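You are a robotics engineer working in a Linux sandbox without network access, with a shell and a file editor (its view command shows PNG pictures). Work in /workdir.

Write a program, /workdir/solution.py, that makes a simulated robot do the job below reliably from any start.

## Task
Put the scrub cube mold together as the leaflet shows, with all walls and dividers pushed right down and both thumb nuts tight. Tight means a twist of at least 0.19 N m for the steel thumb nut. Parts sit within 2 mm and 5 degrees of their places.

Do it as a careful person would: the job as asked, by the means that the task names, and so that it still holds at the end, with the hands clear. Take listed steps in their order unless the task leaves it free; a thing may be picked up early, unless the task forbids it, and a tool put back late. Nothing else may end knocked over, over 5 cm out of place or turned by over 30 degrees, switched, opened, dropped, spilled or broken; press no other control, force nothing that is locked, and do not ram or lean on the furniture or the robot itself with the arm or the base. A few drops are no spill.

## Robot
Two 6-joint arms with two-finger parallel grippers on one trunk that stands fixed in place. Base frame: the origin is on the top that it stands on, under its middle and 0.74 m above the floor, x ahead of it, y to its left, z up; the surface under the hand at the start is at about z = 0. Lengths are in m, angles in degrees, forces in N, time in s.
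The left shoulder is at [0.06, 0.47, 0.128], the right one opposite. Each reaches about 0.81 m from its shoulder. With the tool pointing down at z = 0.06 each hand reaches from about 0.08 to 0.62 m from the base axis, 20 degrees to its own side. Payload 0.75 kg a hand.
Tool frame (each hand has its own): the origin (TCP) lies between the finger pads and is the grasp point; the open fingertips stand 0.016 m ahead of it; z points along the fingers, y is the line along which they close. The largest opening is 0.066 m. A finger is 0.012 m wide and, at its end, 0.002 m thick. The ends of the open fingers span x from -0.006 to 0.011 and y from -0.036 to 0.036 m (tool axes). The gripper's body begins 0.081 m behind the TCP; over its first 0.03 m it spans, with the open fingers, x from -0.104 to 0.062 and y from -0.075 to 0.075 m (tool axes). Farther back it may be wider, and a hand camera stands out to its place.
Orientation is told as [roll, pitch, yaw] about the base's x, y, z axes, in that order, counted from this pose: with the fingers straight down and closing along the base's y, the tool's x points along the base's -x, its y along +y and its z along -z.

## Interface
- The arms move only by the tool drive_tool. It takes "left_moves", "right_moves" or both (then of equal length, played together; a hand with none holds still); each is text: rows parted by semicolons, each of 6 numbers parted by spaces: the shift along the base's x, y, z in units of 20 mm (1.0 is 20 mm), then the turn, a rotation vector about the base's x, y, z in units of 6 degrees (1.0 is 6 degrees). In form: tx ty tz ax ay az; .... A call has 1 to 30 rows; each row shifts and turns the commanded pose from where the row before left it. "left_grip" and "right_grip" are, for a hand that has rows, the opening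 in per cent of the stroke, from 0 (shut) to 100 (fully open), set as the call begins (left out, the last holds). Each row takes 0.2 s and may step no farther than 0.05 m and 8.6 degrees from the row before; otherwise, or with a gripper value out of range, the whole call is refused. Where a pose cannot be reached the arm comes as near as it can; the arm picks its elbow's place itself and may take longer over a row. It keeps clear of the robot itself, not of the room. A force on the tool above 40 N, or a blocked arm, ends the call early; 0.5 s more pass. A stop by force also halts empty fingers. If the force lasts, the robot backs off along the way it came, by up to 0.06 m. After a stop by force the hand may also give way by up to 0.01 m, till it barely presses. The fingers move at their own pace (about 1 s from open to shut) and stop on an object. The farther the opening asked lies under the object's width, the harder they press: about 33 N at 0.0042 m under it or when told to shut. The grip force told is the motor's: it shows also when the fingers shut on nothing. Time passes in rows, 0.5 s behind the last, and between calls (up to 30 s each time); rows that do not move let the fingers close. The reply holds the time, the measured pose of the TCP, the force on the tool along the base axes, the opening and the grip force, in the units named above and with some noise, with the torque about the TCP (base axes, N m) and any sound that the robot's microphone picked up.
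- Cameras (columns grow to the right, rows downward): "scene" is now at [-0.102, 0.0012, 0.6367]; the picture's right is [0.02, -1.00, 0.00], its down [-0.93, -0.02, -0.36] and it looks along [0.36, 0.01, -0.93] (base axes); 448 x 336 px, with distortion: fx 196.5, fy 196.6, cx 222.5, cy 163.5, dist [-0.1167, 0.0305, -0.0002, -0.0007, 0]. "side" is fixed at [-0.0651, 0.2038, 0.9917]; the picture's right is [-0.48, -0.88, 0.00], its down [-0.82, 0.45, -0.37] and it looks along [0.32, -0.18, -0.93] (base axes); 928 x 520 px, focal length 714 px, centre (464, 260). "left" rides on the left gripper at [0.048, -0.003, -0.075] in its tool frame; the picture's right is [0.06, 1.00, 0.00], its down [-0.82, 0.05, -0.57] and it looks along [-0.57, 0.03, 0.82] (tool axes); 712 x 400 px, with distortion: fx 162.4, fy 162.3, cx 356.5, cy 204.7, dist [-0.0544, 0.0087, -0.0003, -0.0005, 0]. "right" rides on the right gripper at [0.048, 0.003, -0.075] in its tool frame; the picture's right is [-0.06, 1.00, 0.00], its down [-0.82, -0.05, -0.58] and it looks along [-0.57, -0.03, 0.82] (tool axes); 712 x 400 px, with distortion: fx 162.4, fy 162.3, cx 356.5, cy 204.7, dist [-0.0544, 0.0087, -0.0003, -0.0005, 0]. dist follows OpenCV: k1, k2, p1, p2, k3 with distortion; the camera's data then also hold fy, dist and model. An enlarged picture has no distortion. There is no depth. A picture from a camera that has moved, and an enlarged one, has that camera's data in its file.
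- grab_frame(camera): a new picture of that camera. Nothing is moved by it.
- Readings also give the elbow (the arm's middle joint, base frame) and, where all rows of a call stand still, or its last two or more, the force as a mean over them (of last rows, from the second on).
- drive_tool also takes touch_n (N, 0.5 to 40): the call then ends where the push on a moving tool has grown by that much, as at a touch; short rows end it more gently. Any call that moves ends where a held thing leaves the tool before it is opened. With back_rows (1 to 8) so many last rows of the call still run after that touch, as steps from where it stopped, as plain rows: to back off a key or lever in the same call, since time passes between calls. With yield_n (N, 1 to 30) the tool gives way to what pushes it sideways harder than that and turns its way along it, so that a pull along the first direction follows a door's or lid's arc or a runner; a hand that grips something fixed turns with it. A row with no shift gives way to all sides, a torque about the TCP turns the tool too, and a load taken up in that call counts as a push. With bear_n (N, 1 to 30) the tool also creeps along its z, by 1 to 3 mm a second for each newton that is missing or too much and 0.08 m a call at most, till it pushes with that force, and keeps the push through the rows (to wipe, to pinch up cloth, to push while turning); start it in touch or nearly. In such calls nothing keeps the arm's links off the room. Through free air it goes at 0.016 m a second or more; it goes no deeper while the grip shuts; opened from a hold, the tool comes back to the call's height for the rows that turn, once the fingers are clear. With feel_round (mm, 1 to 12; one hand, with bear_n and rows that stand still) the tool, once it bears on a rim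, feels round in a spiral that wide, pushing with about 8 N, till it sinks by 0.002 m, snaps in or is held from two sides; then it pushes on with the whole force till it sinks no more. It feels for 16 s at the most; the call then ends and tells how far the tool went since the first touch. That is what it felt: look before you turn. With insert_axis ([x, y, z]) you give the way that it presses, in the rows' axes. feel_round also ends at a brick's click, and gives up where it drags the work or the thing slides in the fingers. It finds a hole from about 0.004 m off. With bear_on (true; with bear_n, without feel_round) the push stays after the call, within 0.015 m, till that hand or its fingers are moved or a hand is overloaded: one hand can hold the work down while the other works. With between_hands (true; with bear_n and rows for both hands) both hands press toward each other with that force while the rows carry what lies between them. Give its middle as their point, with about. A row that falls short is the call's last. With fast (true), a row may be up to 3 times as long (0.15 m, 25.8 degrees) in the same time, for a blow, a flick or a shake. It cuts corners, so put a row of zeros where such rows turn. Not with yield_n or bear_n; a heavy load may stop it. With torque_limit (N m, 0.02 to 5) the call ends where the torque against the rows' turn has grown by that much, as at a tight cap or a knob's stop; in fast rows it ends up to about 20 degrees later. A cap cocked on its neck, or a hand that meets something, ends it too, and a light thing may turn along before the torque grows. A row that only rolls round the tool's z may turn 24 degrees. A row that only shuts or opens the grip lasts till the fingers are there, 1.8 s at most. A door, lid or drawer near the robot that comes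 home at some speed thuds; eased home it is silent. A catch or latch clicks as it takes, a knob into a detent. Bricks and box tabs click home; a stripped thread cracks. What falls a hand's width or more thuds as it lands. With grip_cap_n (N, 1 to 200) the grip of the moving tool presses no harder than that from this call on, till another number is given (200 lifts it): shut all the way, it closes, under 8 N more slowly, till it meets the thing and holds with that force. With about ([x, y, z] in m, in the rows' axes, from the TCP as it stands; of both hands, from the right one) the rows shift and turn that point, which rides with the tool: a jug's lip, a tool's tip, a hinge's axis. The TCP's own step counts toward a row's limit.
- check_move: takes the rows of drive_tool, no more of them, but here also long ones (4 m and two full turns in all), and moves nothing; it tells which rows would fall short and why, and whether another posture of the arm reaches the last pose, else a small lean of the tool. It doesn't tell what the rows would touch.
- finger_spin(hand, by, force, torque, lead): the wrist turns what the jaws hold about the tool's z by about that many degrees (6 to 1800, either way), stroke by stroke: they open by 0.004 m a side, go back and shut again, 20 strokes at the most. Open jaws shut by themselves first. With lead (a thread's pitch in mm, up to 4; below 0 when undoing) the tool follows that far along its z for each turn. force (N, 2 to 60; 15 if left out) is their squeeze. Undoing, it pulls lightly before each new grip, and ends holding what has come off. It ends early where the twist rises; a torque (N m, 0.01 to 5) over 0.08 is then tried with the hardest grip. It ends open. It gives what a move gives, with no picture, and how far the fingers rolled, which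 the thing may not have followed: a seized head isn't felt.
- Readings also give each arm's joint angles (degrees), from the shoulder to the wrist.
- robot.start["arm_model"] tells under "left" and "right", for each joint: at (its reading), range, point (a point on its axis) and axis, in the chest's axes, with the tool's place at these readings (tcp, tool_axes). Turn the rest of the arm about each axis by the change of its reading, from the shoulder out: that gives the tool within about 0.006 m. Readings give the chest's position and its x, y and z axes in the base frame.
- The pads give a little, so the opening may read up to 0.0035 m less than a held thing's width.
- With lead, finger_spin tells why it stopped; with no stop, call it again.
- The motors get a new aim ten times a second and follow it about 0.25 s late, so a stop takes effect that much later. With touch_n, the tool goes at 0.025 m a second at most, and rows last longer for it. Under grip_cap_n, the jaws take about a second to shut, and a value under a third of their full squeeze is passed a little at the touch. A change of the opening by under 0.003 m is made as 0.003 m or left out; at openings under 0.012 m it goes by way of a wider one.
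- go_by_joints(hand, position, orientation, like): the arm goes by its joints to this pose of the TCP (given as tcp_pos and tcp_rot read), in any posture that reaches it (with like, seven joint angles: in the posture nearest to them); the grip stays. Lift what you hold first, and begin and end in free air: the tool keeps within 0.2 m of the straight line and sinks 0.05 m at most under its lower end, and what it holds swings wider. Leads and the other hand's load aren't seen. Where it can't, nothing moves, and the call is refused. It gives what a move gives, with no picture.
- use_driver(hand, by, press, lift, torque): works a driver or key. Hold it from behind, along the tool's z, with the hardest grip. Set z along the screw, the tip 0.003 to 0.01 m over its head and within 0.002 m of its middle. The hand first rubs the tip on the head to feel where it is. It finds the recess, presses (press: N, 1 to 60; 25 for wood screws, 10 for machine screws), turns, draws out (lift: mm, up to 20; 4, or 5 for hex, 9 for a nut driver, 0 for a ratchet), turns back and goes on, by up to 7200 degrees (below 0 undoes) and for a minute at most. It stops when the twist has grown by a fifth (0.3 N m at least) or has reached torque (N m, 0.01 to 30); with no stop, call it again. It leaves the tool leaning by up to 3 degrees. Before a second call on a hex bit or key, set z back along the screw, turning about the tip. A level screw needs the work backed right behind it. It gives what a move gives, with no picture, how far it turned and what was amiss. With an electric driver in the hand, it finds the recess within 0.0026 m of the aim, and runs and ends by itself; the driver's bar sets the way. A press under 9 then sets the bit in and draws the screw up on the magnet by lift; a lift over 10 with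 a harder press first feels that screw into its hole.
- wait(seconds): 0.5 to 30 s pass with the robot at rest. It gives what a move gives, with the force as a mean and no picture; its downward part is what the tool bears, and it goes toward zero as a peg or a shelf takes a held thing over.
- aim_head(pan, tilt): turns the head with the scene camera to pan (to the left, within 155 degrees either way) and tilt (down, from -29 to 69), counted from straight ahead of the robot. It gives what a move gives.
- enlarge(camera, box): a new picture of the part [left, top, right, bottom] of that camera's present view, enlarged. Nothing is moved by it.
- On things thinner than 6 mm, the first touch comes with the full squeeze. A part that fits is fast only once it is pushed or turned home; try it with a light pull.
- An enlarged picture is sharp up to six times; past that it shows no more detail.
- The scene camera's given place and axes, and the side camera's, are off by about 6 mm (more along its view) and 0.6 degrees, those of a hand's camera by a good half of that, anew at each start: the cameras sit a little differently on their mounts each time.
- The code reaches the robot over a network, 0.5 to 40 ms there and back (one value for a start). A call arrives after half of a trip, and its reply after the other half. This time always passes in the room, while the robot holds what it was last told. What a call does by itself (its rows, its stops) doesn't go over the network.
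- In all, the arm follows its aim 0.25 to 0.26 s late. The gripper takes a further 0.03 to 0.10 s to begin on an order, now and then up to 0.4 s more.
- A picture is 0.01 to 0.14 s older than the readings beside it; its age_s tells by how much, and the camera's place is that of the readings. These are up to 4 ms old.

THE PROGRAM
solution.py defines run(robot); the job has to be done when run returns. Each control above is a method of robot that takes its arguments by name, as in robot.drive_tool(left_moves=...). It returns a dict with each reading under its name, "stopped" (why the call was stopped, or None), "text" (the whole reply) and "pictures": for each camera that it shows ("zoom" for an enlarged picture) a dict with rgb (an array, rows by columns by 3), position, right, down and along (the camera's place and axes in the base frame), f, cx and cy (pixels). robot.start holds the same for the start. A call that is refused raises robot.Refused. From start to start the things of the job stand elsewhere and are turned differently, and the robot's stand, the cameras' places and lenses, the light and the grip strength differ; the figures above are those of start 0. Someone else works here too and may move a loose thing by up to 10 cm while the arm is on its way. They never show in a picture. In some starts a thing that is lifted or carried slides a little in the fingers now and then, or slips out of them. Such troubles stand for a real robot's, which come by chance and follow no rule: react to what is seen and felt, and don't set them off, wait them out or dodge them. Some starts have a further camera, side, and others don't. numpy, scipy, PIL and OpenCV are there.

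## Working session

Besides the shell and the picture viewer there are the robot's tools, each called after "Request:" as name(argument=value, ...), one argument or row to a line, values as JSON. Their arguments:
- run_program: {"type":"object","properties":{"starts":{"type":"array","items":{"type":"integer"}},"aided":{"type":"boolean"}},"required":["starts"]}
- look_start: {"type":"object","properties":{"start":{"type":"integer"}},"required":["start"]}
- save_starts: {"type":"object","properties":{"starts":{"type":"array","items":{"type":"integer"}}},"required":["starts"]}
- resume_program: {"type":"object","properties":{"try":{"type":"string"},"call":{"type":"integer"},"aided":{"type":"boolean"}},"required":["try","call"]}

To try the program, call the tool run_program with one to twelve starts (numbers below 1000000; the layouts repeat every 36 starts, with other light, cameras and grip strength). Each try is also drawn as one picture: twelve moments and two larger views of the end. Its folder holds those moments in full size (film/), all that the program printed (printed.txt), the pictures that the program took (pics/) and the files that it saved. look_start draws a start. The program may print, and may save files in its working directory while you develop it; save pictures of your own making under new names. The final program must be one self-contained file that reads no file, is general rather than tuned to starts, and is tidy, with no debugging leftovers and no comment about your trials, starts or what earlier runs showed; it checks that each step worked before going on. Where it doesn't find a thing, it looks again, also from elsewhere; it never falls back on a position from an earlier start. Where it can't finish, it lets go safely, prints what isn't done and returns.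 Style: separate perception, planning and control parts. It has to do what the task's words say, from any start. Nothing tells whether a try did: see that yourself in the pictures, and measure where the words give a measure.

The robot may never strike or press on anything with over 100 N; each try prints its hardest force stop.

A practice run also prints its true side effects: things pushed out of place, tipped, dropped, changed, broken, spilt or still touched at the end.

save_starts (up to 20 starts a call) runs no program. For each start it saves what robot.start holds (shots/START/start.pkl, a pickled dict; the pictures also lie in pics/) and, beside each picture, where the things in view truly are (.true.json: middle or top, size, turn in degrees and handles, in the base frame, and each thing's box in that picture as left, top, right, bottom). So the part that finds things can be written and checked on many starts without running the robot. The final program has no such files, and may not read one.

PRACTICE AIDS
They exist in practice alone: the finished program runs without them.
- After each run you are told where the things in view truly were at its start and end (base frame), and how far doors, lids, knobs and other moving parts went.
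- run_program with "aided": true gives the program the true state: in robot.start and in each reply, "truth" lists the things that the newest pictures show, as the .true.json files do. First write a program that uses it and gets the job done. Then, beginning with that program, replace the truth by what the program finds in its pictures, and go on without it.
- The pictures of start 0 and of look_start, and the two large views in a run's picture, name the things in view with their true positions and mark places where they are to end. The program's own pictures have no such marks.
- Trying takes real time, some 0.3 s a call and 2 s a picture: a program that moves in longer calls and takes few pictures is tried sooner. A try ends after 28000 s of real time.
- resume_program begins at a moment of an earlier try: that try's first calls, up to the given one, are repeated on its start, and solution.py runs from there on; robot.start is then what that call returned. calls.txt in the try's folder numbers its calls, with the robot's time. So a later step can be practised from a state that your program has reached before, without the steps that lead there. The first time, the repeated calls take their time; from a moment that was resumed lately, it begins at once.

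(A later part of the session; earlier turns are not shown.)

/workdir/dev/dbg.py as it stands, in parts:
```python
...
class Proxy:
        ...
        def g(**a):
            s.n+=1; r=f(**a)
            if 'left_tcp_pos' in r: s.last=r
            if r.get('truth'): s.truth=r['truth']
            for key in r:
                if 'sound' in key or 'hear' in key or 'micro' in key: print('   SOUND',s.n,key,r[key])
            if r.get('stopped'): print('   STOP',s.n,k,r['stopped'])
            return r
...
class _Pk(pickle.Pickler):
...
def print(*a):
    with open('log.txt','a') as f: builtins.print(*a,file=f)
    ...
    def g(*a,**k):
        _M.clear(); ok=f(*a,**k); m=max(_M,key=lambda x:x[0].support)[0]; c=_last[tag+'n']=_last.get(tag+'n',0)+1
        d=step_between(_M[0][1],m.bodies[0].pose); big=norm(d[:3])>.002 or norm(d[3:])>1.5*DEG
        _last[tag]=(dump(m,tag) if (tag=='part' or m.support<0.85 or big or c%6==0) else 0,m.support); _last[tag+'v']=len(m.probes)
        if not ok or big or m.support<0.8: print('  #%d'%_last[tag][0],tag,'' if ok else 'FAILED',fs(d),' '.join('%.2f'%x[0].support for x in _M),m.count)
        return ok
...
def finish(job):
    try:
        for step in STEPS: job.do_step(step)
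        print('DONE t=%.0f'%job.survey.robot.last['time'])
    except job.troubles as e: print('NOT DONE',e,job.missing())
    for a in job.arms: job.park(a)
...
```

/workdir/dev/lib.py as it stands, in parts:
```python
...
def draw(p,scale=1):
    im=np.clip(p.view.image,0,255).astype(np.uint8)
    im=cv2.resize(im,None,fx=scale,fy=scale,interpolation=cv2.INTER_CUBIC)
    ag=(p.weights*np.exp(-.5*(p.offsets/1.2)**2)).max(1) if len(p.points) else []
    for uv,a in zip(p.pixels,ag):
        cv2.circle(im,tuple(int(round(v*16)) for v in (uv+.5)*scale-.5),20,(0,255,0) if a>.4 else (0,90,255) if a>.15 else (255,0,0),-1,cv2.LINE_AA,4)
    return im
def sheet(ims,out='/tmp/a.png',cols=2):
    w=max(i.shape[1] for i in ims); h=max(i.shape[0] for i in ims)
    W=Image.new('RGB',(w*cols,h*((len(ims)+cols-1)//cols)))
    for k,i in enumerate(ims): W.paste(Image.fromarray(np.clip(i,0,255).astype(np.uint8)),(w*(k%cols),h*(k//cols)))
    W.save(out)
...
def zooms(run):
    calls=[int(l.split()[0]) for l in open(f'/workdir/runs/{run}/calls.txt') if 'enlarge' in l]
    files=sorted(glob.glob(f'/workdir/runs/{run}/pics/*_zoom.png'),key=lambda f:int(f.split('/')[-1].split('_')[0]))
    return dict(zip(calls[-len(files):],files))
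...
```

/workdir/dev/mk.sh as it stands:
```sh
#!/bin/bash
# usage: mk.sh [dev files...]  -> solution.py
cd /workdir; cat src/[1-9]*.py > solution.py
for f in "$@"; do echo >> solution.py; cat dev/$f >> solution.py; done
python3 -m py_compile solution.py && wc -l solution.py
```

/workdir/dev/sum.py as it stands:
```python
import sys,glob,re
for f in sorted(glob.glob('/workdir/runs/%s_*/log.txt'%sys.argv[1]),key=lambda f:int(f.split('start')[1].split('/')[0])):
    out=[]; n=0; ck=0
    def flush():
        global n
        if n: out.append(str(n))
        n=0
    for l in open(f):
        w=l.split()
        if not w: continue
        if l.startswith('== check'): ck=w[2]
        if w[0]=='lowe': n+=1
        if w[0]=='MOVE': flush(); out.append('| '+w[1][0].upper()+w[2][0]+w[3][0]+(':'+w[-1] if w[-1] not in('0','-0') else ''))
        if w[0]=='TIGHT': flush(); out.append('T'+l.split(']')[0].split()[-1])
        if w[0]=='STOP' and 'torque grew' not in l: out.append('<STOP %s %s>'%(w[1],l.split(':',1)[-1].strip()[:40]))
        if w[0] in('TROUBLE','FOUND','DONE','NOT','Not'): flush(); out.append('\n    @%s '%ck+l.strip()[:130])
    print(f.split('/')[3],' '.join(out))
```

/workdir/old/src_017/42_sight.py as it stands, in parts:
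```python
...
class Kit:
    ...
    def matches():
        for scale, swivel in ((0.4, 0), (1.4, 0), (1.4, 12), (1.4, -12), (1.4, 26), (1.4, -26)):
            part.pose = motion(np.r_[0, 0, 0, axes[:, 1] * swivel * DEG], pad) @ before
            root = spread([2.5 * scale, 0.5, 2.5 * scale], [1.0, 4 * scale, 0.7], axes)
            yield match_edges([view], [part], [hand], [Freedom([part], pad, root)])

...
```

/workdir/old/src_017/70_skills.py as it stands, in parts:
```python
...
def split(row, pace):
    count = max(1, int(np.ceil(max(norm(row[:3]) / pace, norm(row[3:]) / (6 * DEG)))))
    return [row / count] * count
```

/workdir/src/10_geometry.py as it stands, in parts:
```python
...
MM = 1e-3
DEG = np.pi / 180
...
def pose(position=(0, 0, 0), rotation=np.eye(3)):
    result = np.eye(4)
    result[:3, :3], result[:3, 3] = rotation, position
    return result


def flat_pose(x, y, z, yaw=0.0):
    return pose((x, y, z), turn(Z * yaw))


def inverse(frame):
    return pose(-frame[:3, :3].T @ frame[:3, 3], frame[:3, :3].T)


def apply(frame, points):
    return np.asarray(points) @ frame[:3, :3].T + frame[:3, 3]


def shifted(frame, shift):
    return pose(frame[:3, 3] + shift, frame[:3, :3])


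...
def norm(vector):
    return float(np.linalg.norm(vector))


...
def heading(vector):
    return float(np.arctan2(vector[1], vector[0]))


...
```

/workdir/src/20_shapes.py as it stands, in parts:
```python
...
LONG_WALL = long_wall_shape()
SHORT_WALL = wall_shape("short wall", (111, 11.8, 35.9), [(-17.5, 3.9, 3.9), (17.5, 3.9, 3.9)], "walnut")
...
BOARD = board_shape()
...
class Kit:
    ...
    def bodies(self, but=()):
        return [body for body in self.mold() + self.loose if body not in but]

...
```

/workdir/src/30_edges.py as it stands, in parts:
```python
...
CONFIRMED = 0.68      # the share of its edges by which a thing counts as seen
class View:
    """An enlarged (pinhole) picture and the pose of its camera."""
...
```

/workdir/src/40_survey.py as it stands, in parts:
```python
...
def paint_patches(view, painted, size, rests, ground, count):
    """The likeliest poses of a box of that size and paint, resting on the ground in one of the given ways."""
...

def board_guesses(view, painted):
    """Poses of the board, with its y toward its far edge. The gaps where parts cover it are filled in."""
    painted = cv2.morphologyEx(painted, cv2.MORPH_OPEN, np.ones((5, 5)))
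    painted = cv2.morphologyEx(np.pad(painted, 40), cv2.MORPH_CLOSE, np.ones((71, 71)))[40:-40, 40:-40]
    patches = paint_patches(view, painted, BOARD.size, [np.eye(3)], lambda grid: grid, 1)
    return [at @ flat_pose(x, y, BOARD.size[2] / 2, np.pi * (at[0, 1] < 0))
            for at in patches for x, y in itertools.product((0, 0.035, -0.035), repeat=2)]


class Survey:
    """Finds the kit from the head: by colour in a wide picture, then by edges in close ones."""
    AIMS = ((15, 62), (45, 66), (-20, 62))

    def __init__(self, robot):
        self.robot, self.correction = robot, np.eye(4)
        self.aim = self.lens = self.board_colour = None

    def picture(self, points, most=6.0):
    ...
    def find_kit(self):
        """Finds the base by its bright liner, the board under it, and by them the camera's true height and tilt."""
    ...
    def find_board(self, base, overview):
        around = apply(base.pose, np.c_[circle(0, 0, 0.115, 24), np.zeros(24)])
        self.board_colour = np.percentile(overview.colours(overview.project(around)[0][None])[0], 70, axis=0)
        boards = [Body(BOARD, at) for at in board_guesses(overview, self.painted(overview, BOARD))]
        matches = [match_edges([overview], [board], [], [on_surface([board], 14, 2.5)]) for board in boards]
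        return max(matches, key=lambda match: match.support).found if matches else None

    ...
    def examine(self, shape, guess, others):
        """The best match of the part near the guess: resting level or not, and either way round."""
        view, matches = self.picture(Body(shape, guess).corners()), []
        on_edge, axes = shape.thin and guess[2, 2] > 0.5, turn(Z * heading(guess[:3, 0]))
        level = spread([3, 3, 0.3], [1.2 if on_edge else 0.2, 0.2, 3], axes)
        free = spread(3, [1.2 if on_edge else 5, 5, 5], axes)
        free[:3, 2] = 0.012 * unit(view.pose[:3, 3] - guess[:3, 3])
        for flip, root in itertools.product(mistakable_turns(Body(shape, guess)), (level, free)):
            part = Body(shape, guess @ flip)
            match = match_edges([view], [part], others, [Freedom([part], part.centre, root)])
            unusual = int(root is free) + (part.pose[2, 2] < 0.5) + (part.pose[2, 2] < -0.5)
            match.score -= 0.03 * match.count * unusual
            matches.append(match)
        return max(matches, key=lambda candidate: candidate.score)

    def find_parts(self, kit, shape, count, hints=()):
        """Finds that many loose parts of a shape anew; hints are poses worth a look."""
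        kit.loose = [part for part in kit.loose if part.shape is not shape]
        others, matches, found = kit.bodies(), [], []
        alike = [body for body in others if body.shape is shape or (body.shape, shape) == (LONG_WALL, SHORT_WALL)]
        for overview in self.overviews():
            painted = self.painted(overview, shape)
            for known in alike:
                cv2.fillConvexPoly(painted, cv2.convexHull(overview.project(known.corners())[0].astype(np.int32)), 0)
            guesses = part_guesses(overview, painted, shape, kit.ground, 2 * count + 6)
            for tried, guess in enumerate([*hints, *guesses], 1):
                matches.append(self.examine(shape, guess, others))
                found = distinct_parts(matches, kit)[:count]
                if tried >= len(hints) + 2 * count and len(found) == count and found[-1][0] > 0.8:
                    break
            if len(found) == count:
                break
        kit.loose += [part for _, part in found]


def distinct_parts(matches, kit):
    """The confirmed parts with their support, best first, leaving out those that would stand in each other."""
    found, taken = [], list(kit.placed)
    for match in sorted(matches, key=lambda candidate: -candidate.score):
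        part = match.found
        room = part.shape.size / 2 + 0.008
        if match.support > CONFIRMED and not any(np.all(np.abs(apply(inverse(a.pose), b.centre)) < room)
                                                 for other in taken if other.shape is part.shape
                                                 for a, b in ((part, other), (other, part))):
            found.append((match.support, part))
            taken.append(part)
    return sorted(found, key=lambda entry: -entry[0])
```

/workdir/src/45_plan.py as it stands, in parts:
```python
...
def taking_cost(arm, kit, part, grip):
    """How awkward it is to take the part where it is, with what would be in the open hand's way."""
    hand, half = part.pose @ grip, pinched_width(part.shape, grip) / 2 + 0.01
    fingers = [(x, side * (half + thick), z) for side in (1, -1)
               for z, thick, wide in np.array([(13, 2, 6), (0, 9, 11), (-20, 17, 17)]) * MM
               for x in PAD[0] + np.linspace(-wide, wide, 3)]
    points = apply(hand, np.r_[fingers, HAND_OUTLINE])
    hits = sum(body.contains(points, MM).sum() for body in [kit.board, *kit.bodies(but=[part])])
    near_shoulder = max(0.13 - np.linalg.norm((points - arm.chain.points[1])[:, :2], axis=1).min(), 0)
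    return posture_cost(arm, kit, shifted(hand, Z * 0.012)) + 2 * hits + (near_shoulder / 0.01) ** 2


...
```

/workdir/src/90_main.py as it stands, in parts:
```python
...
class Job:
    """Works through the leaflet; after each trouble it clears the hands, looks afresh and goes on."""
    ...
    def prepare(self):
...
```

```bash
cd /workdir/dev; python3 sum.py 022 | grep -v "^  " | cut -c1-170 | head -4; cat > s4.py <<'E'
from lib import *
import lib
M=[]; me=lib.match_edges
def me2(*x,**k): m=me(*x,**k); m.g=x[1][0].pose; M.append(m); return m
lib.match_edges=me2
class Rep(Survey):
    AIMS=((15,62),)
    def __init__(s,run): super().__init__(None); s.z=zooms(run); s.n=min(s.z); s.aim=s.AIMS[0]; s.lens=picture(s.z[s.n])
    def picture(s,points,most=6):
        v=View(picture(s.z[s.n])); s.n+=1; v.pose=v.pose@s.correction; return v
S=Rep('023_start43'); print(S.find_kit())
for m in M: print(m.bodies[0].shape.name,m.g[:3,3]/MM,'%.0f'%(heading(m.g[:3,0])/DEG),m.found.centre/MM,'%.2f %.1f'%(m.support,m.score),m.count)
ims=[draw(M[0].probes[0]),picture(S.z[min(S.z)])['rgb']]
S=Rep('023_start59'); k=S.find_kit(); S.find_parts(k,LONG_WALL,2); M.clear(); S.find_parts(k,SHORT_WALL,2)
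for m in M[:20]: print(m.g[:3,3]/MM,'%.0f'%(heading(m.g[:3,0])/DEG),m.found.centre/MM,'%.2f'%m.found.pose[2,2],'%.2f %.1f'%(m.support,m.score),m.count)
N=sorted([m for m in M if norm(m.found.centre-[.12,.328,.01])<.03],key=lambda m:-m.support)
sheet(ims+[draw(m.probes[0]) for m in N[:2]])
E
python3 s4.py
```

```text
022_start1 | Lwl 6 | Lwl 6 | Swl 7 | Swl 7 | Tnl 3 T0.37 | Tnl 3 T0.33 | Ldr:15 8 | Ldr:20 9 | Sdr:15 8 | Sdl:30 23 
022_start2 | Lwl 6 | Lwl 7 | Swl 7 | Swl 7 | Tnl <STOP 268 the held thing left the tool; the comman> 3 T0.33 | Tnl 4 T0.28 | Ldr:10 8 | Ldr:15 9 | Sdr:10 12 | Sdl:25 9 | 
022_start3 | Lwl 7 | Lwl 7 | Swl 8 | Swl 6 | Tnl 3 T0.32 | Tnl 3 T0.33 | Ldr:10 8 | Ldr:15 10 | Sdr:10 8 | Sdl:25 14 | Sdl:30 9 
022_start9 | Lwl 7 | Lwl 6 | Swl 8 | Swl 7 | Tnl 3 T0.34 | Tnl 3 T0.32 | Ldr:10 8 | Ldr:15 7 | Sdr:10 7 | Sdl:25 10 | Sdl:30 9 
None
mold base [300.4   66.72   9.  ] 88 [298.94  68.05   9.  ] 0.99 58.9 143
parts board [280.8  47.4   9. ] -76 [281.39  56.17   9.  ] 0.26 -1.4 50
parts board [246.84  38.93   9.  ] -76 [248.93  55.8    9.  ] 0.31 -0.5 50
parts board [314.76  55.87   9.  ] -76 [311.15  65.13   9.  ] 0.29 -0.8 49
parts board [272.33  81.36   9.  ] -76 [264.57  66.75   9.  ] 0.25 -2.4 51
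parts board [238.37  72.89   9.  ] -76 [246.83  62.85   9.  ] 0.25 -1.7 52
parts board [306.29  89.83   9.  ] -76 [302.14  79.2    9.  ] 0.36 0.8 49
parts board [289.27  13.44   9.  ] -76 [277.    7.1   9. ] 0.25 -2.0 40
parts board [255.31   4.97   9.  ] -76 [263.    -3.43   9.  ] 0.21 -1.7 40
parts board [323.23  21.91   9.  ] -76 [330.57  20.87   9.  ] 0.33 0.7 42
mold base [298.94  68.05   9.  ] 90 [298.48  67.9    9.  ] 0.85 121.8 286
mold base [596.08 220.72   9.  ] 104 [594.72 208.3    9.  ] 0.33 -1.4 131
mold base [ 589.92 -111.92    9.  ] 172 [ 599.75 -111.48    9.  ] 0.29 -1.3 133
[117.56 327.51   5.9 ] 60 [118.1  325.58   5.9 ] 0.00 0.84 19.9 49
[117.56 327.51   5.9 ] 60 [117.82 324.76  10.52] 0.08 1.00 29.1 49
[117.56 327.51   5.9 ] -120 [118.08 325.66   5.91] 0.00 0.58 24.2 112
[117.56 327.51   5.9 ] -120 [117.68 324.52  11.01] 0.08 0.65 33.2 113
[272.96 280.89  26.95] 96 [276.23 280.93  26.97] 1.00 0.85 34.7 84
[272.96 280.89  26.95] 96 [276.28 280.91  26.95] 1.00 0.85 32.9 84
[272.96 280.89  26.95] -84 [276.2  280.99  26.97] 1.00 0.93 60.0 126
[272.96 280.89  26.95] -84 [275.74 280.64  27.75] 1.00 0.93 57.0 126
[280.73 284.77  14.9 ] 96 [281.13 282.45  14.89] 0.00 0.70 13.8 74
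[280.73 284.77  14.9 ] 96 [285.23 284.25   9.4 ] 0.07 0.73 12.8 67
[280.73 284.77  14.9 ] -84 [280.82 282.49  14.9 ] 0.00 0.58 18.0 126
[280.73 284.77  14.9 ] -84 [283.11 287.98  10.73] 0.04 0.59 16.7 113
[102.02 323.62  17.95] 60 [100.54 320.75  17.93] 1.00 0.50 9.4 66
[102.02 323.62  17.95] 60 [101.88 321.72  15.66] 1.00 0.54 10.8 76
[102.02 323.62  17.95] -120 [100.6  320.71  17.93] 1.00 0.62 19.7 76
[102.02 323.62  17.95] -120 [101.4  321.8   15.96] 1.00 0.63 19.7 74
[125.33 319.74  17.95] 60 [127.33 320.46  17.96] 1.00 0.54 11.8 66
[125.33 319.74  17.95] 60 [131.03 322.07   4.33] 0.98 0.68 12.6 69
[125.33 319.74  17.95] -120 [126.5  320.91  17.96] 1.00 0.51 8.1 109
[125.33 319.74  17.95] -120 [130.03 321.15   6.48] 0.98 0.57 6.2 67
```

View /tmp/a.png

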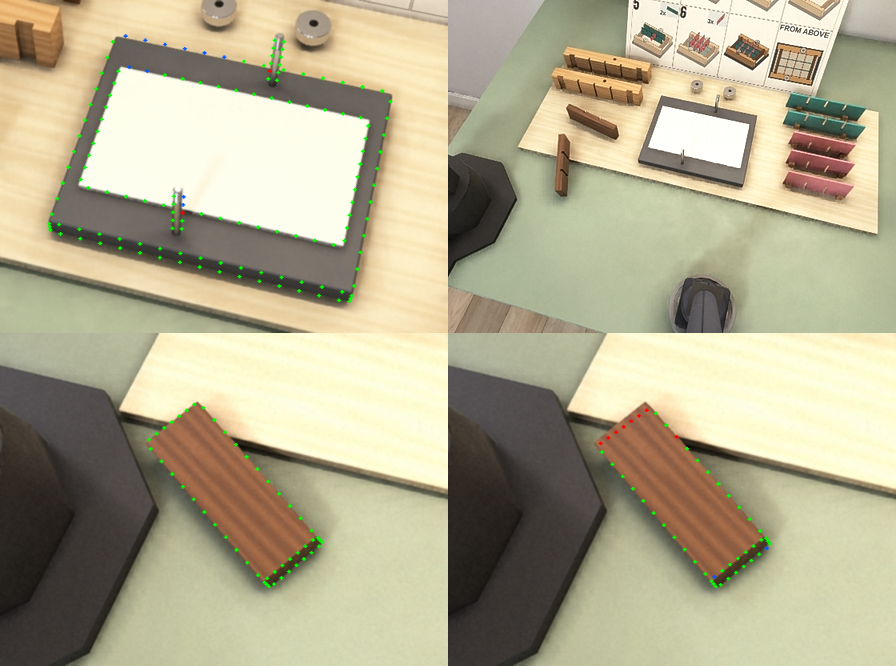

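```bash
cd /workdir; python3 - <<'E'
p='src/40_survey.py'; s=open(p).read()
a=s.index('def board_guesses('); b=s.index('class Survey:')
s=s[:a]+'''def board_guesses(view, painted, base):
    """Poses of the board, with its y toward its far edge: squarely under the base, or where its paint is."""
    painted = cv2.morphologyEx(painted, cv2.MORPH_OPEN, np.ones((5, 5)))
    painted = cv2.morphologyEx(np.pad(painted, 40), cv2.MORPH_CLOSE, np.ones((71, 71)))[40:-40, 40:-40]
    patches = paint_patches(view, painted, BOARD.size, [np.eye(3)], lambda grid: grid, 1)
    tops = [base.pose] + [shifted(at, Z * BOARD.size[2] / 2) for at in patches]
    return [at @ flat_pose(x, y, 0, np.pi * (at[0, 1] < 0))
            for at in tops for x, y in itertools.product((0, 0.033, -0.033), repeat=2)]


'''+s[b:]
s=s.replace("board_guesses(overview, self.painted(overview, BOARD))]","board_guesses(overview, self.painted(overview, BOARD), base)]")
s=s.replace('''            unusual = int(root is free) + (part.pose[2, 2] < 0.5) + (part.pose[2, 2] < -0.5)
            match.score -= 0.03 * match.count * unusual
            matches.append(match)
        return max(matches, key=lambda candidate: candidate.score)
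''','''            unusual = int(root is free) + (part.pose[2, 2] < -0.5)
            matches.append((match.support - 0.03 * unusual, match))
        return max(matches, key=lambda entry: entry[0])[1]
''')
a=s.index('def distinct_parts(')
s=s[:a]+'''def distinct_parts(matches, kit):
    """The confirmed matches, best first, leaving out those that would stand in a better one or in a placed part."""
    found, taken = [], list(kit.placed)
    for match in sorted(matches, key=lambda candidate: -candidate.support):
        part = match.found
        room = part.shape.size / 2 + 0.008
        clashes = [np.all(np.abs(apply(inverse(a.pose), b.centre)) < room)
                   for other in taken if other.shape is part.shape for a, b in ((part, other), (other, part))]
        if match.support > CONFIRMED + 0.04 and match.count > 24 and not any(clashes):
            found.append(match)
            taken.append(part)
    return found


'''
s=s.replace("found[-1][0] > 0.8","found[-1].support > 0.8").replace("kit.loose += [part for _, part in found]","kit.loose += [match.found for match in found]")
open(p,'w').write(s)
p='src/45_plan.py'; s=open(p).read()
s=s.replace("near_shoulder = max(0.13 -","near_shoulder = max(0.095 -")
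open(p,'w').write(s)
E
cat > dev/e17.py <<'E'
def run1(robot):
    global JOB
    P=Proxy(robot); JOB=j=Job(P); j.prepare(); finish(j)
E
cat > dev/sum.py <<'E'
import sys,glob,re
for f in sorted(glob.glob('/workdir/runs/%s*/log.txt'%sys.argv[1]),key=lambda f:int(f.split('start')[1].split('/')[0])):
    out=[]; n=0; ck=0
    def flush():
        global n
        if n: out.append(str(n))
        n=0
    for l in open(f):
        w=l.split()
        if not w: continue
        if l.startswith('== check'): ck=w[2]
        if w[0]=='lowe': n+=1
        if w[0]=='MOVE': flush(); out.append('| '+w[1][0].upper()+w[2][0]+w[3][0]+('*' if 'OFFER' in l else '')+(':'+w[-1] if w[-1] not in('0','-0') else ''))
        if w[0]=='TIGHT': flush(); out.append('T'+l.split(']')[0].split()[-1][1:])
        if w[0]=='STOP' and 'torque grew' not in l: out.append('<STOP %s %s>'%(w[1],l.split(':',1)[-1].strip()[:30]))
        if w[0]=='SOUND' and 'None' not in l and '[]' not in l: out.append('<'+l.strip()[:50]+'>')
        if w[0] in('Looking','Trying','NOT','CRASH','Stopped,','DROP'): flush(); out.append('\n    @%s '%ck+l.strip()[:90])
        if w[0]=='DONE': flush(); out.append(l.strip())
    print(f.split('/')[3][9:],' '.join(out))
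E
dev/mk.sh dbg.py e17.py
```

```text
1973 solution.py
```

Request:
run_program(
  starts=[10,26,42,47,59,69,70],
  aided=true,
)

```text
start 10: the program ran to its end; ended at 1105 s after 1534 calls; force stops 0; side effects: none; picture: runs/024_start10/film.png
truly, at the start (base frame, m): long mold wall middle [0.432, 0.357, 0.029], turned -90.0 degrees; short mold wall middle [0.307, 0.357, 0.027], turned -90.0 degrees; long divider middle [0.391, -0.1, 0.031], turned -90.0 degrees; long mold wall middle [0.37, 0.357, 0.029], turned -90.0 degrees; short mold wall middle [0.209, 0.401, 0.027], turned -132.0 degrees; long divider middle [0.436, -0.1, 0.031], turned -90.0 degrees; short divider middle [0.258, -0.1, 0.031], turned -90.0 degrees; short divider middle [0.303, -0.1, 0.031], turned -90.0 degrees; short divider middle [0.346, -0.1, 0.031], turned -90.0 degrees; steel thumb nut middle [0.419, 0.074, 0.017], turned -65.0 degrees; steel thumb nut middle [0.44, 0.204, 0.017], turned -38.0 degrees; mold base middle [0.307, 0.125, 0.043], turned -90.0 degrees; mold parts board middle [0.337, 0.125, 0.011], turned -90.0 degrees; mold leaflet middle [0.57, 0.125, 0.133], turned -90.0 degrees
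truly, at the end (base frame, m): long mold wall middle [0.246, 0.122, 0.045], turned 90.0 degrees; short mold wall middle [0.309, 0.197, 0.047], turned 0.0 degrees; long divider middle [0.327, 0.122, 0.051], turned -90.0 degrees; long mold wall middle [0.373, 0.122, 0.045], turned -90.0 degrees; short mold wall middle [0.31, 0.047, 0.047], turned 180.0 degrees; long divider middle [0.292, 0.122, 0.051], turned -90.0 degrees; short divider middle [0.31, 0.087, 0.051], turned 180.0 degrees; short divider middle [0.31, 0.122, 0.051], turned 0.0 degrees; short divider middle [0.31, 0.157, 0.051], turned 0.0 degrees; steel thumb nut middle [0.375, 0.104, 0.073], turned 153.0 degrees; steel thumb nut middle [0.244, 0.139, 0.073], turned -5.0 degrees

start 26: the program ran to its end; ended at 1112 s after 1614 calls; force stops 1, the hardest at 42 N; side effects: none; picture: runs/024_start26/film.png
truly, at the start (base frame, m): long mold wall middle [0.432, 0.357, 0.029], turned -90.0 degrees; short mold wall middle [0.307, 0.357, 0.027], turned -90.0 degrees; long divider middle [0.391, -0.1, 0.031], turned -90.0 degrees; long mold wall middle [0.37, 0.357, 0.029], turned -90.0 degrees; short mold wall middle [0.221, 0.442, 0.027], turned -119.0 degrees; long divider middle [0.436, -0.1, 0.031], turned -90.0 degrees; short divider middle [0.258, -0.1, 0.031], turned -90.0 degrees; short divider middle [0.303, -0.1, 0.031], turned -90.0 degrees; short divider middle [0.346, -0.1, 0.031], turned -90.0 degrees; steel thumb nut middle [0.434, 0.09, 0.017], turned 0.0 degrees; steel thumb nut middle [0.429, 0.151, 0.017], turned -99.0 degrees; mold base middle [0.307, 0.125, 0.043], turned -90.0 degrees; mold parts board middle [0.337, 0.125, 0.011], turned -90.0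 degrees; mold leaflet middle [0.57, 0.125, 0.133], turned -90.0 degrees
truly, at the end (base frame, m): long mold wall middle [0.245, 0.122, 0.045], turned 90.0 degrees; short mold wall middle [0.309, 0.048, 0.047], turned -180.0 degrees; long divider middle [0.291, 0.122, 0.051], turned -90.0 degrees; long mold wall middle [0.372, 0.122, 0.045], turned -90.0 degrees; short mold wall middle [0.308, 0.197, 0.047], turned 0.0 degrees; long divider middle [0.326, 0.122, 0.051], turned -90.0 degrees; short divider middle [0.309, 0.087, 0.051], turned -180.0 degrees; short divider middle [0.309, 0.157, 0.051], turned 0.0 degrees; short divider middle [0.309, 0.122, 0.051], turned 0.0 degrees; steel thumb nut middle [0.242, 0.14, 0.073], turned 74.0 degrees; steel thumb nut middle [0.374, 0.105, 0.073], turned 103.0 degrees

start 42: the program ran to its end; ended at 289 s after 401 calls; force stops 0; side effects: none; picture: runs/024_start42/film.png
truly, at the start (base frame, m): long mold wall middle [0.432, 0.307, 0.029], turned -90.0 degrees; short mold wall middle [0.307, 0.297, 0.027], turned -94.0 degrees; long divider middle [0.391, -0.15, 0.031], turned -90.0 degrees; long mold wall middle [0.37, 0.307, 0.029], turned -90.0 degrees; short mold wall middle [0.176, 0.373, 0.024], turned 29.0 degrees; long divider middle [0.436, -0.15, 0.031], turned -90.0 degrees; short divider middle [0.258, -0.15, 0.031], turned -90.0 degrees; short divider middle [0.303, -0.15, 0.031], turned -90.0 degrees; short divider middle [0.346, -0.15, 0.031], turned -90.0 degrees; steel thumb nut middle [0.434, 0.04, 0.017], turned 0.0 degrees; steel thumb nut middle [0.434, 0.11, 0.017], turned 0.0 degrees; mold base middle [0.307, 0.075, 0.043], turned -90.0 degrees; mold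 parts board middle [0.337, 0.075, 0.011], turned -90.0 degrees; mold leaflet middle [0.575, 0.079, 0.133], turned -89.0 degrees
truly, at the end (base frame, m): long mold wall middle [0.244, 0.074, 0.045], turned 90.0 degrees; short mold wall middle [0.307, 0.149, 0.047], turned 0.0 degrees; long divider middle [0.391, -0.15, 0.031], turned -90.0 degrees; long mold wall middle [0.37, 0.074, 0.045], turned -90.0 degrees; short mold wall middle [0.176, 0.373, 0.024], turned 29.0 degrees; long divider middle [0.436, -0.15, 0.031], turned -90.0 degrees; short divider middle [0.258, -0.15, 0.031], turned -90.0 degrees; short divider middle [0.303, -0.15, 0.031], turned -90.0 degrees; short divider middle [0.346, -0.15, 0.031], turned -90.0 degrees; steel thumb nut middle [0.434, 0.04, 0.017], turned 0.0 degrees; steel thumb nut middle [0.434, 0.11, 0.017], turned 0.0 degrees

start 47: the program ran to its end; ended at 704 s after 932 calls; force stops 0; side effects: none; picture: runs/024_start47/film.png
truly, at the start (base frame, m): long mold wall middle [0.382, 0.307, 0.029], turned -90.0 degrees; short mold wall middle [0.257, 0.307, 0.027], turned -90.0 degrees; long divider middle [0.341, -0.15, 0.031], turned -90.0 degrees; long mold wall middle [0.32, 0.307, 0.029], turned -90.0 degrees; short mold wall middle [0.079, 0.243, 0.018], turned -104.0 degrees; long divider middle [0.386, -0.15, 0.031], turned -90.0 degrees; short divider middle [0.208, -0.15, 0.031], turned -90.0 degrees; short divider middle [0.253, -0.15, 0.031], turned -90.0 degrees; short divider middle [0.296, -0.15, 0.031], turned -90.0 degrees; steel thumb nut middle [0.384, 0.04, 0.017], turned 0.0 degrees; steel thumb nut middle [0.39, 0.163, 0.017], turned 25.0 degrees; mold leaflet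 middle [0.523, 0.076, 0.133], turned -90.0 degrees; mold base middle [0.257, 0.075, 0.043], turned -90.0 degrees; mold parts board middle [0.287, 0.075, 0.011], turned -90.0 degrees
truly, at the end (base frame, m): long mold wall middle [0.194, 0.074, 0.045], turned 90.0 degrees; short mold wall middle [0.258, 0.0, 0.047], turned -180.0 degrees; long divider middle [0.275, 0.075, 0.051], turned -90.0 degrees; long mold wall middle [0.321, 0.075, 0.045], turned -90.0 degrees; short mold wall middle [0.257, 0.149, 0.047], turned 0.0 degrees; long divider middle [0.24, 0.075, 0.051], turned -90.0 degrees; short divider middle [0.257, 0.11, 0.051], turned 0.0 degrees; short divider middle [0.257, 0.074, 0.051], turned 0.0 degrees; short divider middle [0.258, 0.04, 0.051], turned 0.0 degrees; steel thumb nut middle [0.323, 0.058, 0.073], turned 6.0 degrees; steel thumb nut middle [0.191, 0.092, 0.073], turned -24.0 degrees

start 59: the program ran to its end; ended at 789 s after 1029 calls; force stops 0; side effects: none; picture: runs/024_start59/film.png
truly, at the start (base frame, m): long mold wall middle [0.382, 0.307, 0.029], turned -90.0 degrees; short mold wall middle [0.278, 0.283, 0.027], turned -81.0 degrees; long divider middle [0.341, -0.15, 0.031], turned -90.0 degrees; long mold wall middle [0.32, 0.307, 0.029], turned -90.0 degrees; short mold wall middle [0.12, 0.328, 0.011], turned -122.0 degrees; long divider middle [0.386, -0.15, 0.031], turned -90.0 degrees; short divider middle [0.208, -0.15, 0.031], turned -90.0 degrees; short divider middle [0.253, -0.15, 0.031], turned -90.0 degrees; short divider middle [0.296, -0.15, 0.031], turned -90.0 degrees; steel thumb nut middle [0.384, 0.04, 0.017], turned 0.0 degrees; steel thumb nut middle [0.394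, 0.155, 0.017], turned 72.0 degrees; mold leaflet middle [0.52, 0.075, 0.133], turned -90.0 degrees; mold base middle [0.257, 0.075, 0.043], turned -90.0 degrees; mold parts board middle [0.287, 0.075, 0.011], turned -90.0 degrees
truly, at the end (base frame, m): long mold wall middle [0.193, 0.075, 0.045], turned 91.0 degrees; short mold wall middle [0.256, 0.15, 0.047], turned 1.0 degrees; long divider middle [0.274, 0.076, 0.051], turned -89.0 degrees; long mold wall middle [0.32, 0.076, 0.045], turned -89.0 degrees; short mold wall middle [0.258, 0.001, 0.047], turned 1.0 degrees; long divider middle [0.239, 0.075, 0.051], turned -89.0 degrees; short divider middle [0.257, 0.11, 0.051], turned 1.0 degrees; short divider middle [0.257, 0.075, 0.051], turned 1.0 degrees; short divider middle [0.257, 0.04, 0.051], turned 1.0 degrees; steel thumb nut middle [0.323, 0.059, 0.073], turned -38.0 degrees; steel thumb nut middle [0.191, 0.093, 0.073], turned -100.0 degrees

start 69: the program ran to its end; ended at 292 s after 351 calls; force stops 8, the hardest at 64 N; side effects: none; picture: runs/024_start69/film.png
truly, at the start (base frame, m): long mold wall middle [0.432, 0.307, 0.029], turned -90.0 degrees; short mold wall middle [0.307, 0.307, 0.027], turned -90.0 degrees; long divider middle [0.391, -0.15, 0.031], turned -90.0 degrees; long mold wall middle [0.37, 0.307, 0.029], turned -90.0 degrees; short mold wall middle [0.183, 0.377, 0.006], turned 90.0 degrees; long divider middle [0.436, -0.15, 0.031], turned -90.0 degrees; short divider middle [0.258, -0.15, 0.031], turned -90.0 degrees; short divider middle [0.303, -0.15, 0.031], turned -90.0 degrees; short divider middle [0.346, -0.15, 0.031], turned -90.0 degrees; steel thumb nut middle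 [0.425, 0.043, 0.017], turned 88.0 degrees; steel thumb nut middle [0.434, 0.11, 0.017], turned 0.0 degrees; mold base middle [0.307, 0.075, 0.043], turned -90.0 degrees; mold parts board middle [0.337, 0.075, 0.011], turned -90.0 degrees; mold leaflet middle [0.57, 0.075, 0.133], turned -90.0 degrees
truly, at the end (base frame, m): long mold wall middle [0.244, 0.075, 0.045], turned 90.0 degrees; short mold wall middle [0.308, 0.149, 0.047], turned 0.0 degrees; long divider middle [0.392, -0.15, 0.031], turned -90.0 degrees; long mold wall middle [0.37, 0.075, 0.045], turned -90.0 degrees; short mold wall middle [0.183, 0.377, 0.006], turned 90.0 degrees; long divider middle [0.437, -0.15, 0.031], turned -90.0 degrees; short divider middle [0.258, -0.15, 0.031], turned -90.0 degrees; short divider middle [0.303, -0.15, 0.031], turned -90.0 degrees; short divider middle [0.346, -0.15, 0.031], turned -90.0 degrees; steel thumb nut middle [0.425, 0.043, 0.017], turned 88.0 degrees; steel thumb nut middle [0.434, 0.11, 0.017], turned 0.0 degrees

start 70: the program ran to its end; ended at 773 s after 969 calls; force stops 0; side effects: none; picture: runs/024_start70/film.png
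truly, at the start (base frame, m): long mold wall middle [0.382, 0.307, 0.029], turned -90.0 degrees; short mold wall middle [0.257, 0.307, 0.027], turned -90.0 degrees; long divider middle [0.341, -0.15, 0.031], turned -90.0 degrees; long mold wall middle [0.32, 0.307, 0.029], turned -90.0 degrees; short mold wall middle [0.119, 0.283, 0.006], turned -73.0 degrees; long divider middle [0.386, -0.15, 0.031], turned -90.0 degrees; short divider middle [0.208, -0.15, 0.031], turned -90.0 degrees; short divider middle [0.253, -0.15, 0.031], turned -90.0 degrees; short divider middle [0.296, -0.15, 0.031], turned -90.0 degrees; steel thumb nut middle [0.391, 0.065, 0.017], turned -153.0 degrees; steel thumb nut middle [0.384, 0.11, 0.017], turned 0.0 degrees; mold leaflet middle [0.524, 0.075, 0.133], turned -89.0 degrees; mold base middle [0.257, 0.075, 0.043], turned -90.0 degrees; mold parts board middle [0.287, 0.075, 0.011], turned -90.0 degrees
truly, at the end (base frame, m): long mold wall middle [0.193, 0.077, 0.045], turned 92.0 degrees; short mold wall middle [0.254, 0.153, 0.047], turned 2.0 degrees; long divider middle [0.274, 0.079, 0.051], turned -88.0 degrees; long mold wall middle [0.319, 0.081, 0.045], turned -88.0 degrees; short mold wall middle [0.259, 0.004, 0.047], turned 2.0 degrees; long divider middle [0.239, 0.078, 0.051], turned -88.0 degrees; short divider middle [0.255, 0.114, 0.051], turned 2.0 degrees; short divider middle [0.256, 0.079, 0.051], turned 2.0 degrees; short divider middle [0.257, 0.044, 0.051], turned 2.0 degrees; steel thumb nut middle [0.19, 0.094, 0.073], turned -178.0 degrees; steel thumb nut middle [0.323, 0.063, 0.073], turned -148.0 degrees
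```

```bash
cd /workdir; python3 dev/sum.py 024
```

```text
10 | Lwl 7 | Lwl 8 | Swl 7 | Swl:10 9 | Tnl 3 T.32 | Tnl 5 T.33 | Ldr:25 8 | Ldl:30 8 | Sdl:15 25 
    @599 Trying again: the short divider does not go in. 30 
    @758 Trying again: the short divider does not go in. 20 
    @959 Looking afresh: the short divider does not go in. | Sdl* 
    @1119 Looking afresh: the fingers did not close on the short divider. | Sdl* 17 | Sdl:20 21 | Sdl:25 10 DONE t=1101
26 | Lwl 7 | Lwl 7 | Swl:10 7 | Swl 10 | Tnl 4 T.33 | Tnl 3 T.33 | Ldr:25 11 | Ldr:30 12 | Sdl:20 18 
    @658 Trying again: the short divider does not go in. 35 
    @777 Trying again: the short divider does not go in. 
    @777 Looking afresh: the mold is not where it was. <STOP 999 the force on the tool passed i> <SOUND 1001 heard thud> | Sdl:20 11 
    @1157 Looking afresh: no short divider is in sight and in reach. | Sdl* 22 
    @1213 Trying again: the short divider does not go in. 11 | Sdl:30 22 
    @1454 Looking afresh: the short divider does not go in. | Sdl 1 DONE t=1108
42 | Lwl 7 | Lwl 7 | Swl 8 | Swl:30 
    @193 Looking afresh: the fingers did not close on the short wall. | Swl:30 
    @219 Looking afresh: the fingers did not close on the short wall. | Swl:30 
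    @245 Looking afresh: the fingers did not close on the short wall. | Swl:30 
    @271 Looking afresh: the fingers did not close on the short wall. | Swl:30 
    @297 Looking afresh: the fingers did not close on the short wall. | Swl:30 
    @323 Looking afresh: the fingers did not close on the short wall. | Swl:30 
    @349 Looking afresh: the fingers did not close on the short wall. | Swl:30 
    @375 Looking afresh: the fingers did not close on the short wall. 
    @393 NOT DONE a short wall could not be put in 1 x short wall, 2 x thumb nut, 2 x long divider,
47 | Lwl 6 | Lwl 7 | Swl 8 | Swl 9 | Tnl 3 T.32 | Tnl 5 T.3 | Ldr:10 11 | Ldr:15 9 | Sdr:10 14 | Sdl:30 21 
    @702 Looking afresh: the short divider does not go in. | Sdl 1 | Sdl:30 8 DONE t=700
59 | Lwl 7 | Lwl 
    @108 Looking afresh: the long wall is not where it was. | Lwl 7 | Swl 7 | Swr* <STOP 213 the held thing left the tool; > 
    @212 Looking afresh: stopped in row 3 (left hand): the held thing left the tool; the commanded  | Swr* 8 | Tnl 3 T.34 | Tnl 3 T.35 | Ldr:10 8 | Ldr:15 10 | Sdr:10 7 | Sdl:25 11 | Sdl:30 39 DONE t=785
69 | Lwl 8 | Lwl 6 | Swl 8 | Swr* <STOP 197 the force on the tool passed i> 
    @191 Looking afresh: stopped in row 3 (left hand): the force on the tool passed its limit at 48 | Swr* <STOP 217 the force on the tool passed i> 
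    @211 Looking afresh: stopped in row 3 (left hand): the force on the tool passed its limit at 48 | Swr* <STOP 237 the force on the tool passed i> 
    @231 Looking afresh: stopped in row 3 (left hand): the force on the tool passed its limit at 48 | Swr* <STOP 257 the force on the tool passed i> 
    @251 Looking afresh: stopped in row 3 (left hand): the force on the tool passed its limit at 64 | Swr* <STOP 277 the force on the tool passed i> 
    @271 Looking afresh: stopped in row 3 (left hand): the force on the tool passed its limit at 49 | Swr* <STOP 297 the force on the tool passed i> 
    @291 Looking afresh: stopped in row 3 (left hand): the force on the tool passed its limit at 49 | Swr* <STOP 317 the force on the tool passed i> 
    @311 Looking afresh: stopped in row 3 (left hand): the force on the tool passed its limit at 48 | Swr* <STOP 337 the force on the tool passed i> 
    @331 Looking afresh: stopped in row 3 (left hand): the force on the tool passed its limit at 49 
    @343 NOT DONE a short wall could not be put in 1 x short wall, 2 x thumb nut, 2 x long divider,
70 | Lwl 8 | Lwl 7 | Swl 7 | Swr* 12 | Tnl 3 T.3 | Tnl 4 T.32 | Ldr:10 8 | Ldr:15 7 | Sdr:10 9 | Sdl:25 16 | Sdl:30 21 
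    @813 Looking afresh: the short divider does not go in. | Sdl 1 DONE t=770
```

```bash
cd /workdir; cat > dev/lg.sh <<'E'
#!/bin/bash
grep -B1 -A$3 "checkpoint $2 " /workdir/runs/$1/log.txt | sed -e 's/#0 //g' -e 's/  */ /g' -e 's/\. / /g' -e 's/\[ /[/g' | cut -c1-165
E
dev/lg.sh 024_start47 702 26; dev/lg.sh 024_start10 599 30
```

```text
 hold [-0.05 -0.07 -0.14 | 0.33 0.21 -0.06] w 0.0017 stretch 0.410 [73 9 106 -32 62 -86.]
== checkpoint 702 lower t=581
 lowe 0 [0.79 -0.29 43.45 | 0.07 -1.72 -0.02] c705 F-1,-1,4.3 1.00 v3 0.96 T [0.3 -0.8 -0.5] [0.1 -0.1] foot 71
 lowe 0 [1.56 -0.55 34.41 | 0.08 -1.71 -0.34] c711 F0,-1,3.7 0.95 v3 0.95 T [0 -1 -0.6] [-0 -0.2] foot 62
 lowe 0 [0.05 0.57 33.28 | 0.32 -1.45 0.24] c716 F-2,-0,6.6 0.95 v3 0.94 T [0.8 -0.9 -0.6] [-0.2 0 ] foot 61
 lowe 0 [0.64 -0.21 26.35 | 0.23 -0.24 -0.11] c720 F1,-2,4.1 #155 0.95 v3 0.94 T [-0.4 -0.6 -0.5] [-0.3 0.3] foot 55
 lowe 0 [0.72 -0.14 18.82 | 0.40 -0.14 -0.11] c725 F1,-0,4.3 0.95 v3 #156 0.94 T [-0.4 -0.7 -0.4] [-0.3 -0.5] foot 48
 lowe 0 [0.40 0.32 13.15 | 0.25 0.00 -0.04] c729 F-0,-1,5.0 0.93 v3 0.95 T [0.5 -1.1 -0.5] [-0.5 0.5] foot 42
 lowe 0 [-0.06 0.47 12.63 | 0.38 0.45 -0.12] c733 F-3,2,12.9 0.91 v3 0.94 T [0 -1 -0.1] [0.4 -0.5] foot 42
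 lowe 1 [-0.01 0.13 13.05 | 0.32 -0.15 -0.30] c738 F-1,0,9.5 0.93 v3 0.93 T [-0.3 -1.3 -0.4] [-0.2 -0.6] foot 42
 lowe 2 [-0.03 0.07 12.76 | 0.22 0.04 0.13] c743 F-2,0,12.2 0.92 v3 0.93 T [-0.1 -1.4 -0.2] [-0.1 -0.2] foot 42
 lowe 3 [-0.13 0.34 12.57 | 0.29 0.40 -0.18] c748 F-2,1,11.4 #159 0.93 v3 0.94 T [-0 -1 0.1] [0.4 -0.3] foot 42
 lowe 4 [-0.09 0.25 12.88 | 0.26 -0.13 -0.17] c753 F-2,-1,13.6 0.91 v3 #160 0.94 T [-0.3 -0.8 0 ] [0.2 -0.2] foot 42
 lowe 5 [-0.21 0.47 12.45 | 0.24 0.47 -0.00] c758 F-1,-0,14.3 0.94 v3 0.94 T [-0.2 -0.8 0.2] [-0.4 -0.3] foot 41
 lowe 6 [-0.20 0.49 13.28 | 0.49 0.10 -0.45] c765 F-4,3,17.3 0.93 v3 0.93 T [-0.2 -1 -0.6] [-0.4 -0.8] foot 42
 lowe 7 [-0.17 0.24 12.61 | 0.47 0.14 0.09] c772 F-4,5,13.2 0.92 v3 0.93 T [0.8 -1.1 0.1] [0.3 -0 ] foot 42
 lowe 8 [-0.17 0.34 12.37 | 0.34 0.49 -0.14] c778 F-2,1,14.4 0.94 v3 0.94 T [-0.1 -0.8 0.5] [-0.1 0 ] foot 41
 lowe 9 [-0.07 0.38 12.85 | 0.46 -0.08 -0.43] c785 F-5,4,16.7 #163 0.93 v3 0.95 T [0.7 -0.7 -0 ] [0.1 -0.2] foot 42
 lowe 10 [-0.09 0.15 12.50 | 0.30 0.51 0.26] c792 F-2,4,11.9 0.93 v3 #164 0.93 T [-0.2 -0.9 0 ] [-0.5 -0.5] foot 41
 lowe 11 [-0.17 0.28 13.18 | 0.35 0.10 -0.51] c799 F-5,5,19.4 0.92 v3 0.93 T [0.6 -0.8 -0.4] [-0.4 -0.5] foot 42
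 lowe 12 [-0.23 0.25 12.56 | 0.57 0.44 -0.10] c806 F-5,3,14.7 0.92 v3 0.94 T [0.5 -0.7 0.2] [0.7 -0.2] foot 42
 lowe 13 [-0.17 0.27 12.25 | 0.24 0.58 0.03] c813 F-1,1,15.1 0.91 v3 0.94 T [-0.1 -0.6 -0.5] [0 0.] foot 41
 lowe 14 [-0.19 0.40 12.94 | 0.52 0.34 -0.56] c820 F-5,6,17.4 0.92 v3 0.94 T [0.7 -0.7 -0.2] [0.2 -0.5] foot 42
Looking afresh: the short divider does not go in.
== checkpoint 820 clear t=634
== checkpoint 824 afresh t=640
SURVEY short divider 2 c826..839 rest 0.92 0.87 0.72 0.52 0.42
 FOUND #165 0.99 [257 111 51.] yaw -180 roll -0 pitch -0 T [1.2 -1 -0.3] [-0.2 -0.3] foot 29
 hold [-0.06 -0.14 -1.59 | 0.29 0.46 0.20] w 0.0019 stretch 0.465 [61 16 91 -9 65 -116.]
== checkpoint 599 lower t=556
 lowe 0 [-1.07 1.52 45.12 | -0.14 -1.22 -0.35] c602 F1,-2,4.2 0.93 v3 0.92 T [-0.3 -0.8 -0.6] [-0.4 -0.7] foot 73
 lowe 0 [-1.24 3.33 37.04 | 0.35 -1.04 -0.08] c609 F4,-9,2.4 0.94 v3 0.93 T [-0.8 -0.4 -0.6] [-0.5 -0.8] foot 65
 lowe 0 [-2.41 0.82 36.92 | 0.03 -1.19 0.05] c616 F1,0,6.8 0.96 v3 0.92 T [-0.5 -0.6 -0.5] [-0.4 -0.7] foot 65
 lowe 1 [-1.46 0.87 35.98 | 0.02 -1.09 -0.03] c622 F-0,-1,12.0 0.98 v3 0.92 T [-0.6 -0.5 -0.7] [-0.6 -0.8] foot 64
 lowe 0 [-1.30 3.32 36.33 | 0.40 -0.27 0.65] c627 F2,-4,10.2 #127 0.95 v3 0.93 T [-0.6 -0.3 -0.8] [-0.4 -1.3] foot 65
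 lowe 1 [-1.32 3.50 36.73 | 0.75 -0.73 -0.24] c634 F0,-4,10.5 0.96 v3 #128 0.93 T [-0.7 -0.2 0 ] [-0 -0.9] foot 65
 lowe 2 [-1.17 1.80 35.49 | 0.15 -0.74 0.99] c639 F2,-3,11.1 0.96 v3 0.92 T [-0.5 -0.8 -1 ] [-0 -0.9] foot 64
 #131 hold [0.49 0.12 -0.14 | 0.84 -1.73 0.37] 0.96 0.95 108
 lowe 3 [-1.35 1.14 35.37 | -0.20 -0.21 -0.40] c646 F-2,2,8.8 #131 0.96 v3 0.94 T [-0.6 -0.4 -0.7] [-0.3 -1.2] foot 64
 lowe 4 [-1.39 1.52 36.33 | -0.21 -1.03 -0.35] c651 F-2,2,14.8 0.97 v3 0.92 T [-1 -0.8 -0.7] [-0.5 -1 ] foot 64
 lowe 5 [-0.58 1.25 35.10 | 0.37 -1.25 1.12] c656 F2,-3,12.0 0.95 v3 0.93 T [-0.8 -0.2 -0.8] [-0.6 -1 ] foot 63
 lowe 0 [-1.24 0.94 36.35 | 0.29 -1.72 0.09] c663 F-1,-0,12.6 #134 0.97 v3 0.94 T [-0.7 -0.7 -0.9] [-0.2 -0.6] foot 64
 lowe 1 [-1.52 0.90 35.28 | -0.09 -0.39 -0.16] c668 F-2,3,8.4 0.95 v3 #135 0.93 T [-0.3 -0.2 -1.1] [-0.7 -1.5] foot 64
 lowe 2 [-1.27 1.78 35.65 | 0.59 -0.62 0.59] c673 F1,-2,9.2 0.96 v3 0.92 T [-0.5 -0.8 0.1] [-0.1 -0.8] foot 64
 #138 hold [0.01 0.09 0.06 | 0.93 -2.14 0.28] 0.97 108
 lowe 3 [-1.86 1.02 35.12 | -0.26 0.13 -0.18] c680 F1,-3,10.6 #138 0.97 v3 0.93 T [-0.7 0 -0.6] [-0.6 -0.7] foot 64
 #141 hold [0.19 0.07 -0.22 | 0.82 -1.64 0.12] 0.94 0.94 109
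 lowe 4 [-3.80 1.20 35.38 | 0.40 0.65 -0.09] c687 F-0,0,11.2 #141 0.94 v3 0.92 T [-0.7 -0.2 -0.8] [-1.4 -0.3] foot 63
 lowe 5 [-1.28 2.12 35.72 | 0.95 -0.88 1.17] c692 F2,-3,10.5 0.93 v3 0.91 T [-0.6 -0.4 -0 ] [0.1 -0.1] foot 64
 lowe 6 [-1.72 1.15 36.37 | -0.22 -1.11 -0.56] c699 F-2,2,13.8 #144 0.98 v3 0.92 T [-0.1 -0.9 -0.8] [-0.5 -1.1] foot 64
 lowe 7 [-0.93 0.74 35.12 | 0.06 -0.80 1.06] c704 F1,-3,11.4 0.93 v3 #145 0.92 T [0.1 -0.5 -0.9] [-1 -0.7] foot 63
 #148 hold [0.26 0.14 -0.12 | 0.74 -1.54 0.43] 0.96 116
 lowe 8 [-1.32 4.63 36.14 | 0.84 -0.11 0.14] c711 F2,-4,15.0 #148 0.96 v3 0.91 T [-0.4 -0.8 -0.4] [-0 -0.8] foot 65
 lowe 9 [-1.35 4.97 36.12 | 0.42 -0.06 -0.42] c716 F1,-1,14.5 0.97 v3 0.91 T [-0.6 -0.4 -0.3] [0 -0.7] foot 65
 #151 hold [0.07 0.14 -0.11 | 0.66 -1.41 0.47] 0.95 0.95 118
 lowe 10 [-1.22 2.18 35.46 | 0.75 -0.67 1.36] c721 F1,-4,12.2 #151 0.95 v3 0.91 T [-0.5 -1.2 -0.8] [0.1 -0.7] foot 64
 #154 hold [0.00 0.14 -0.33 | 1.33 -1.55 0.41] 0.92 0.92 122
 lowe 11 [-1.39 1.53 35.64 | -0.60 0.25 -0.94] c728 F-2,4,15.0 #154 0.92 v3 0.91 T [-0.2 -0.3 -0.8] [-0.7 0.2] foot 64
 lowe 12 [-1.35 1.15 35.37 | 0.38 -0.44 -0.14] c733 F-2,2,13.3 #157 0.93 v3 0.93 T [-0.5 -0.9 -0.7] [-0.2 -0.1] foot 64
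 #161 hold [0.07 0.16 0.54 | 0.98 -1.73 -0.24] 0.93 0.94 119
```

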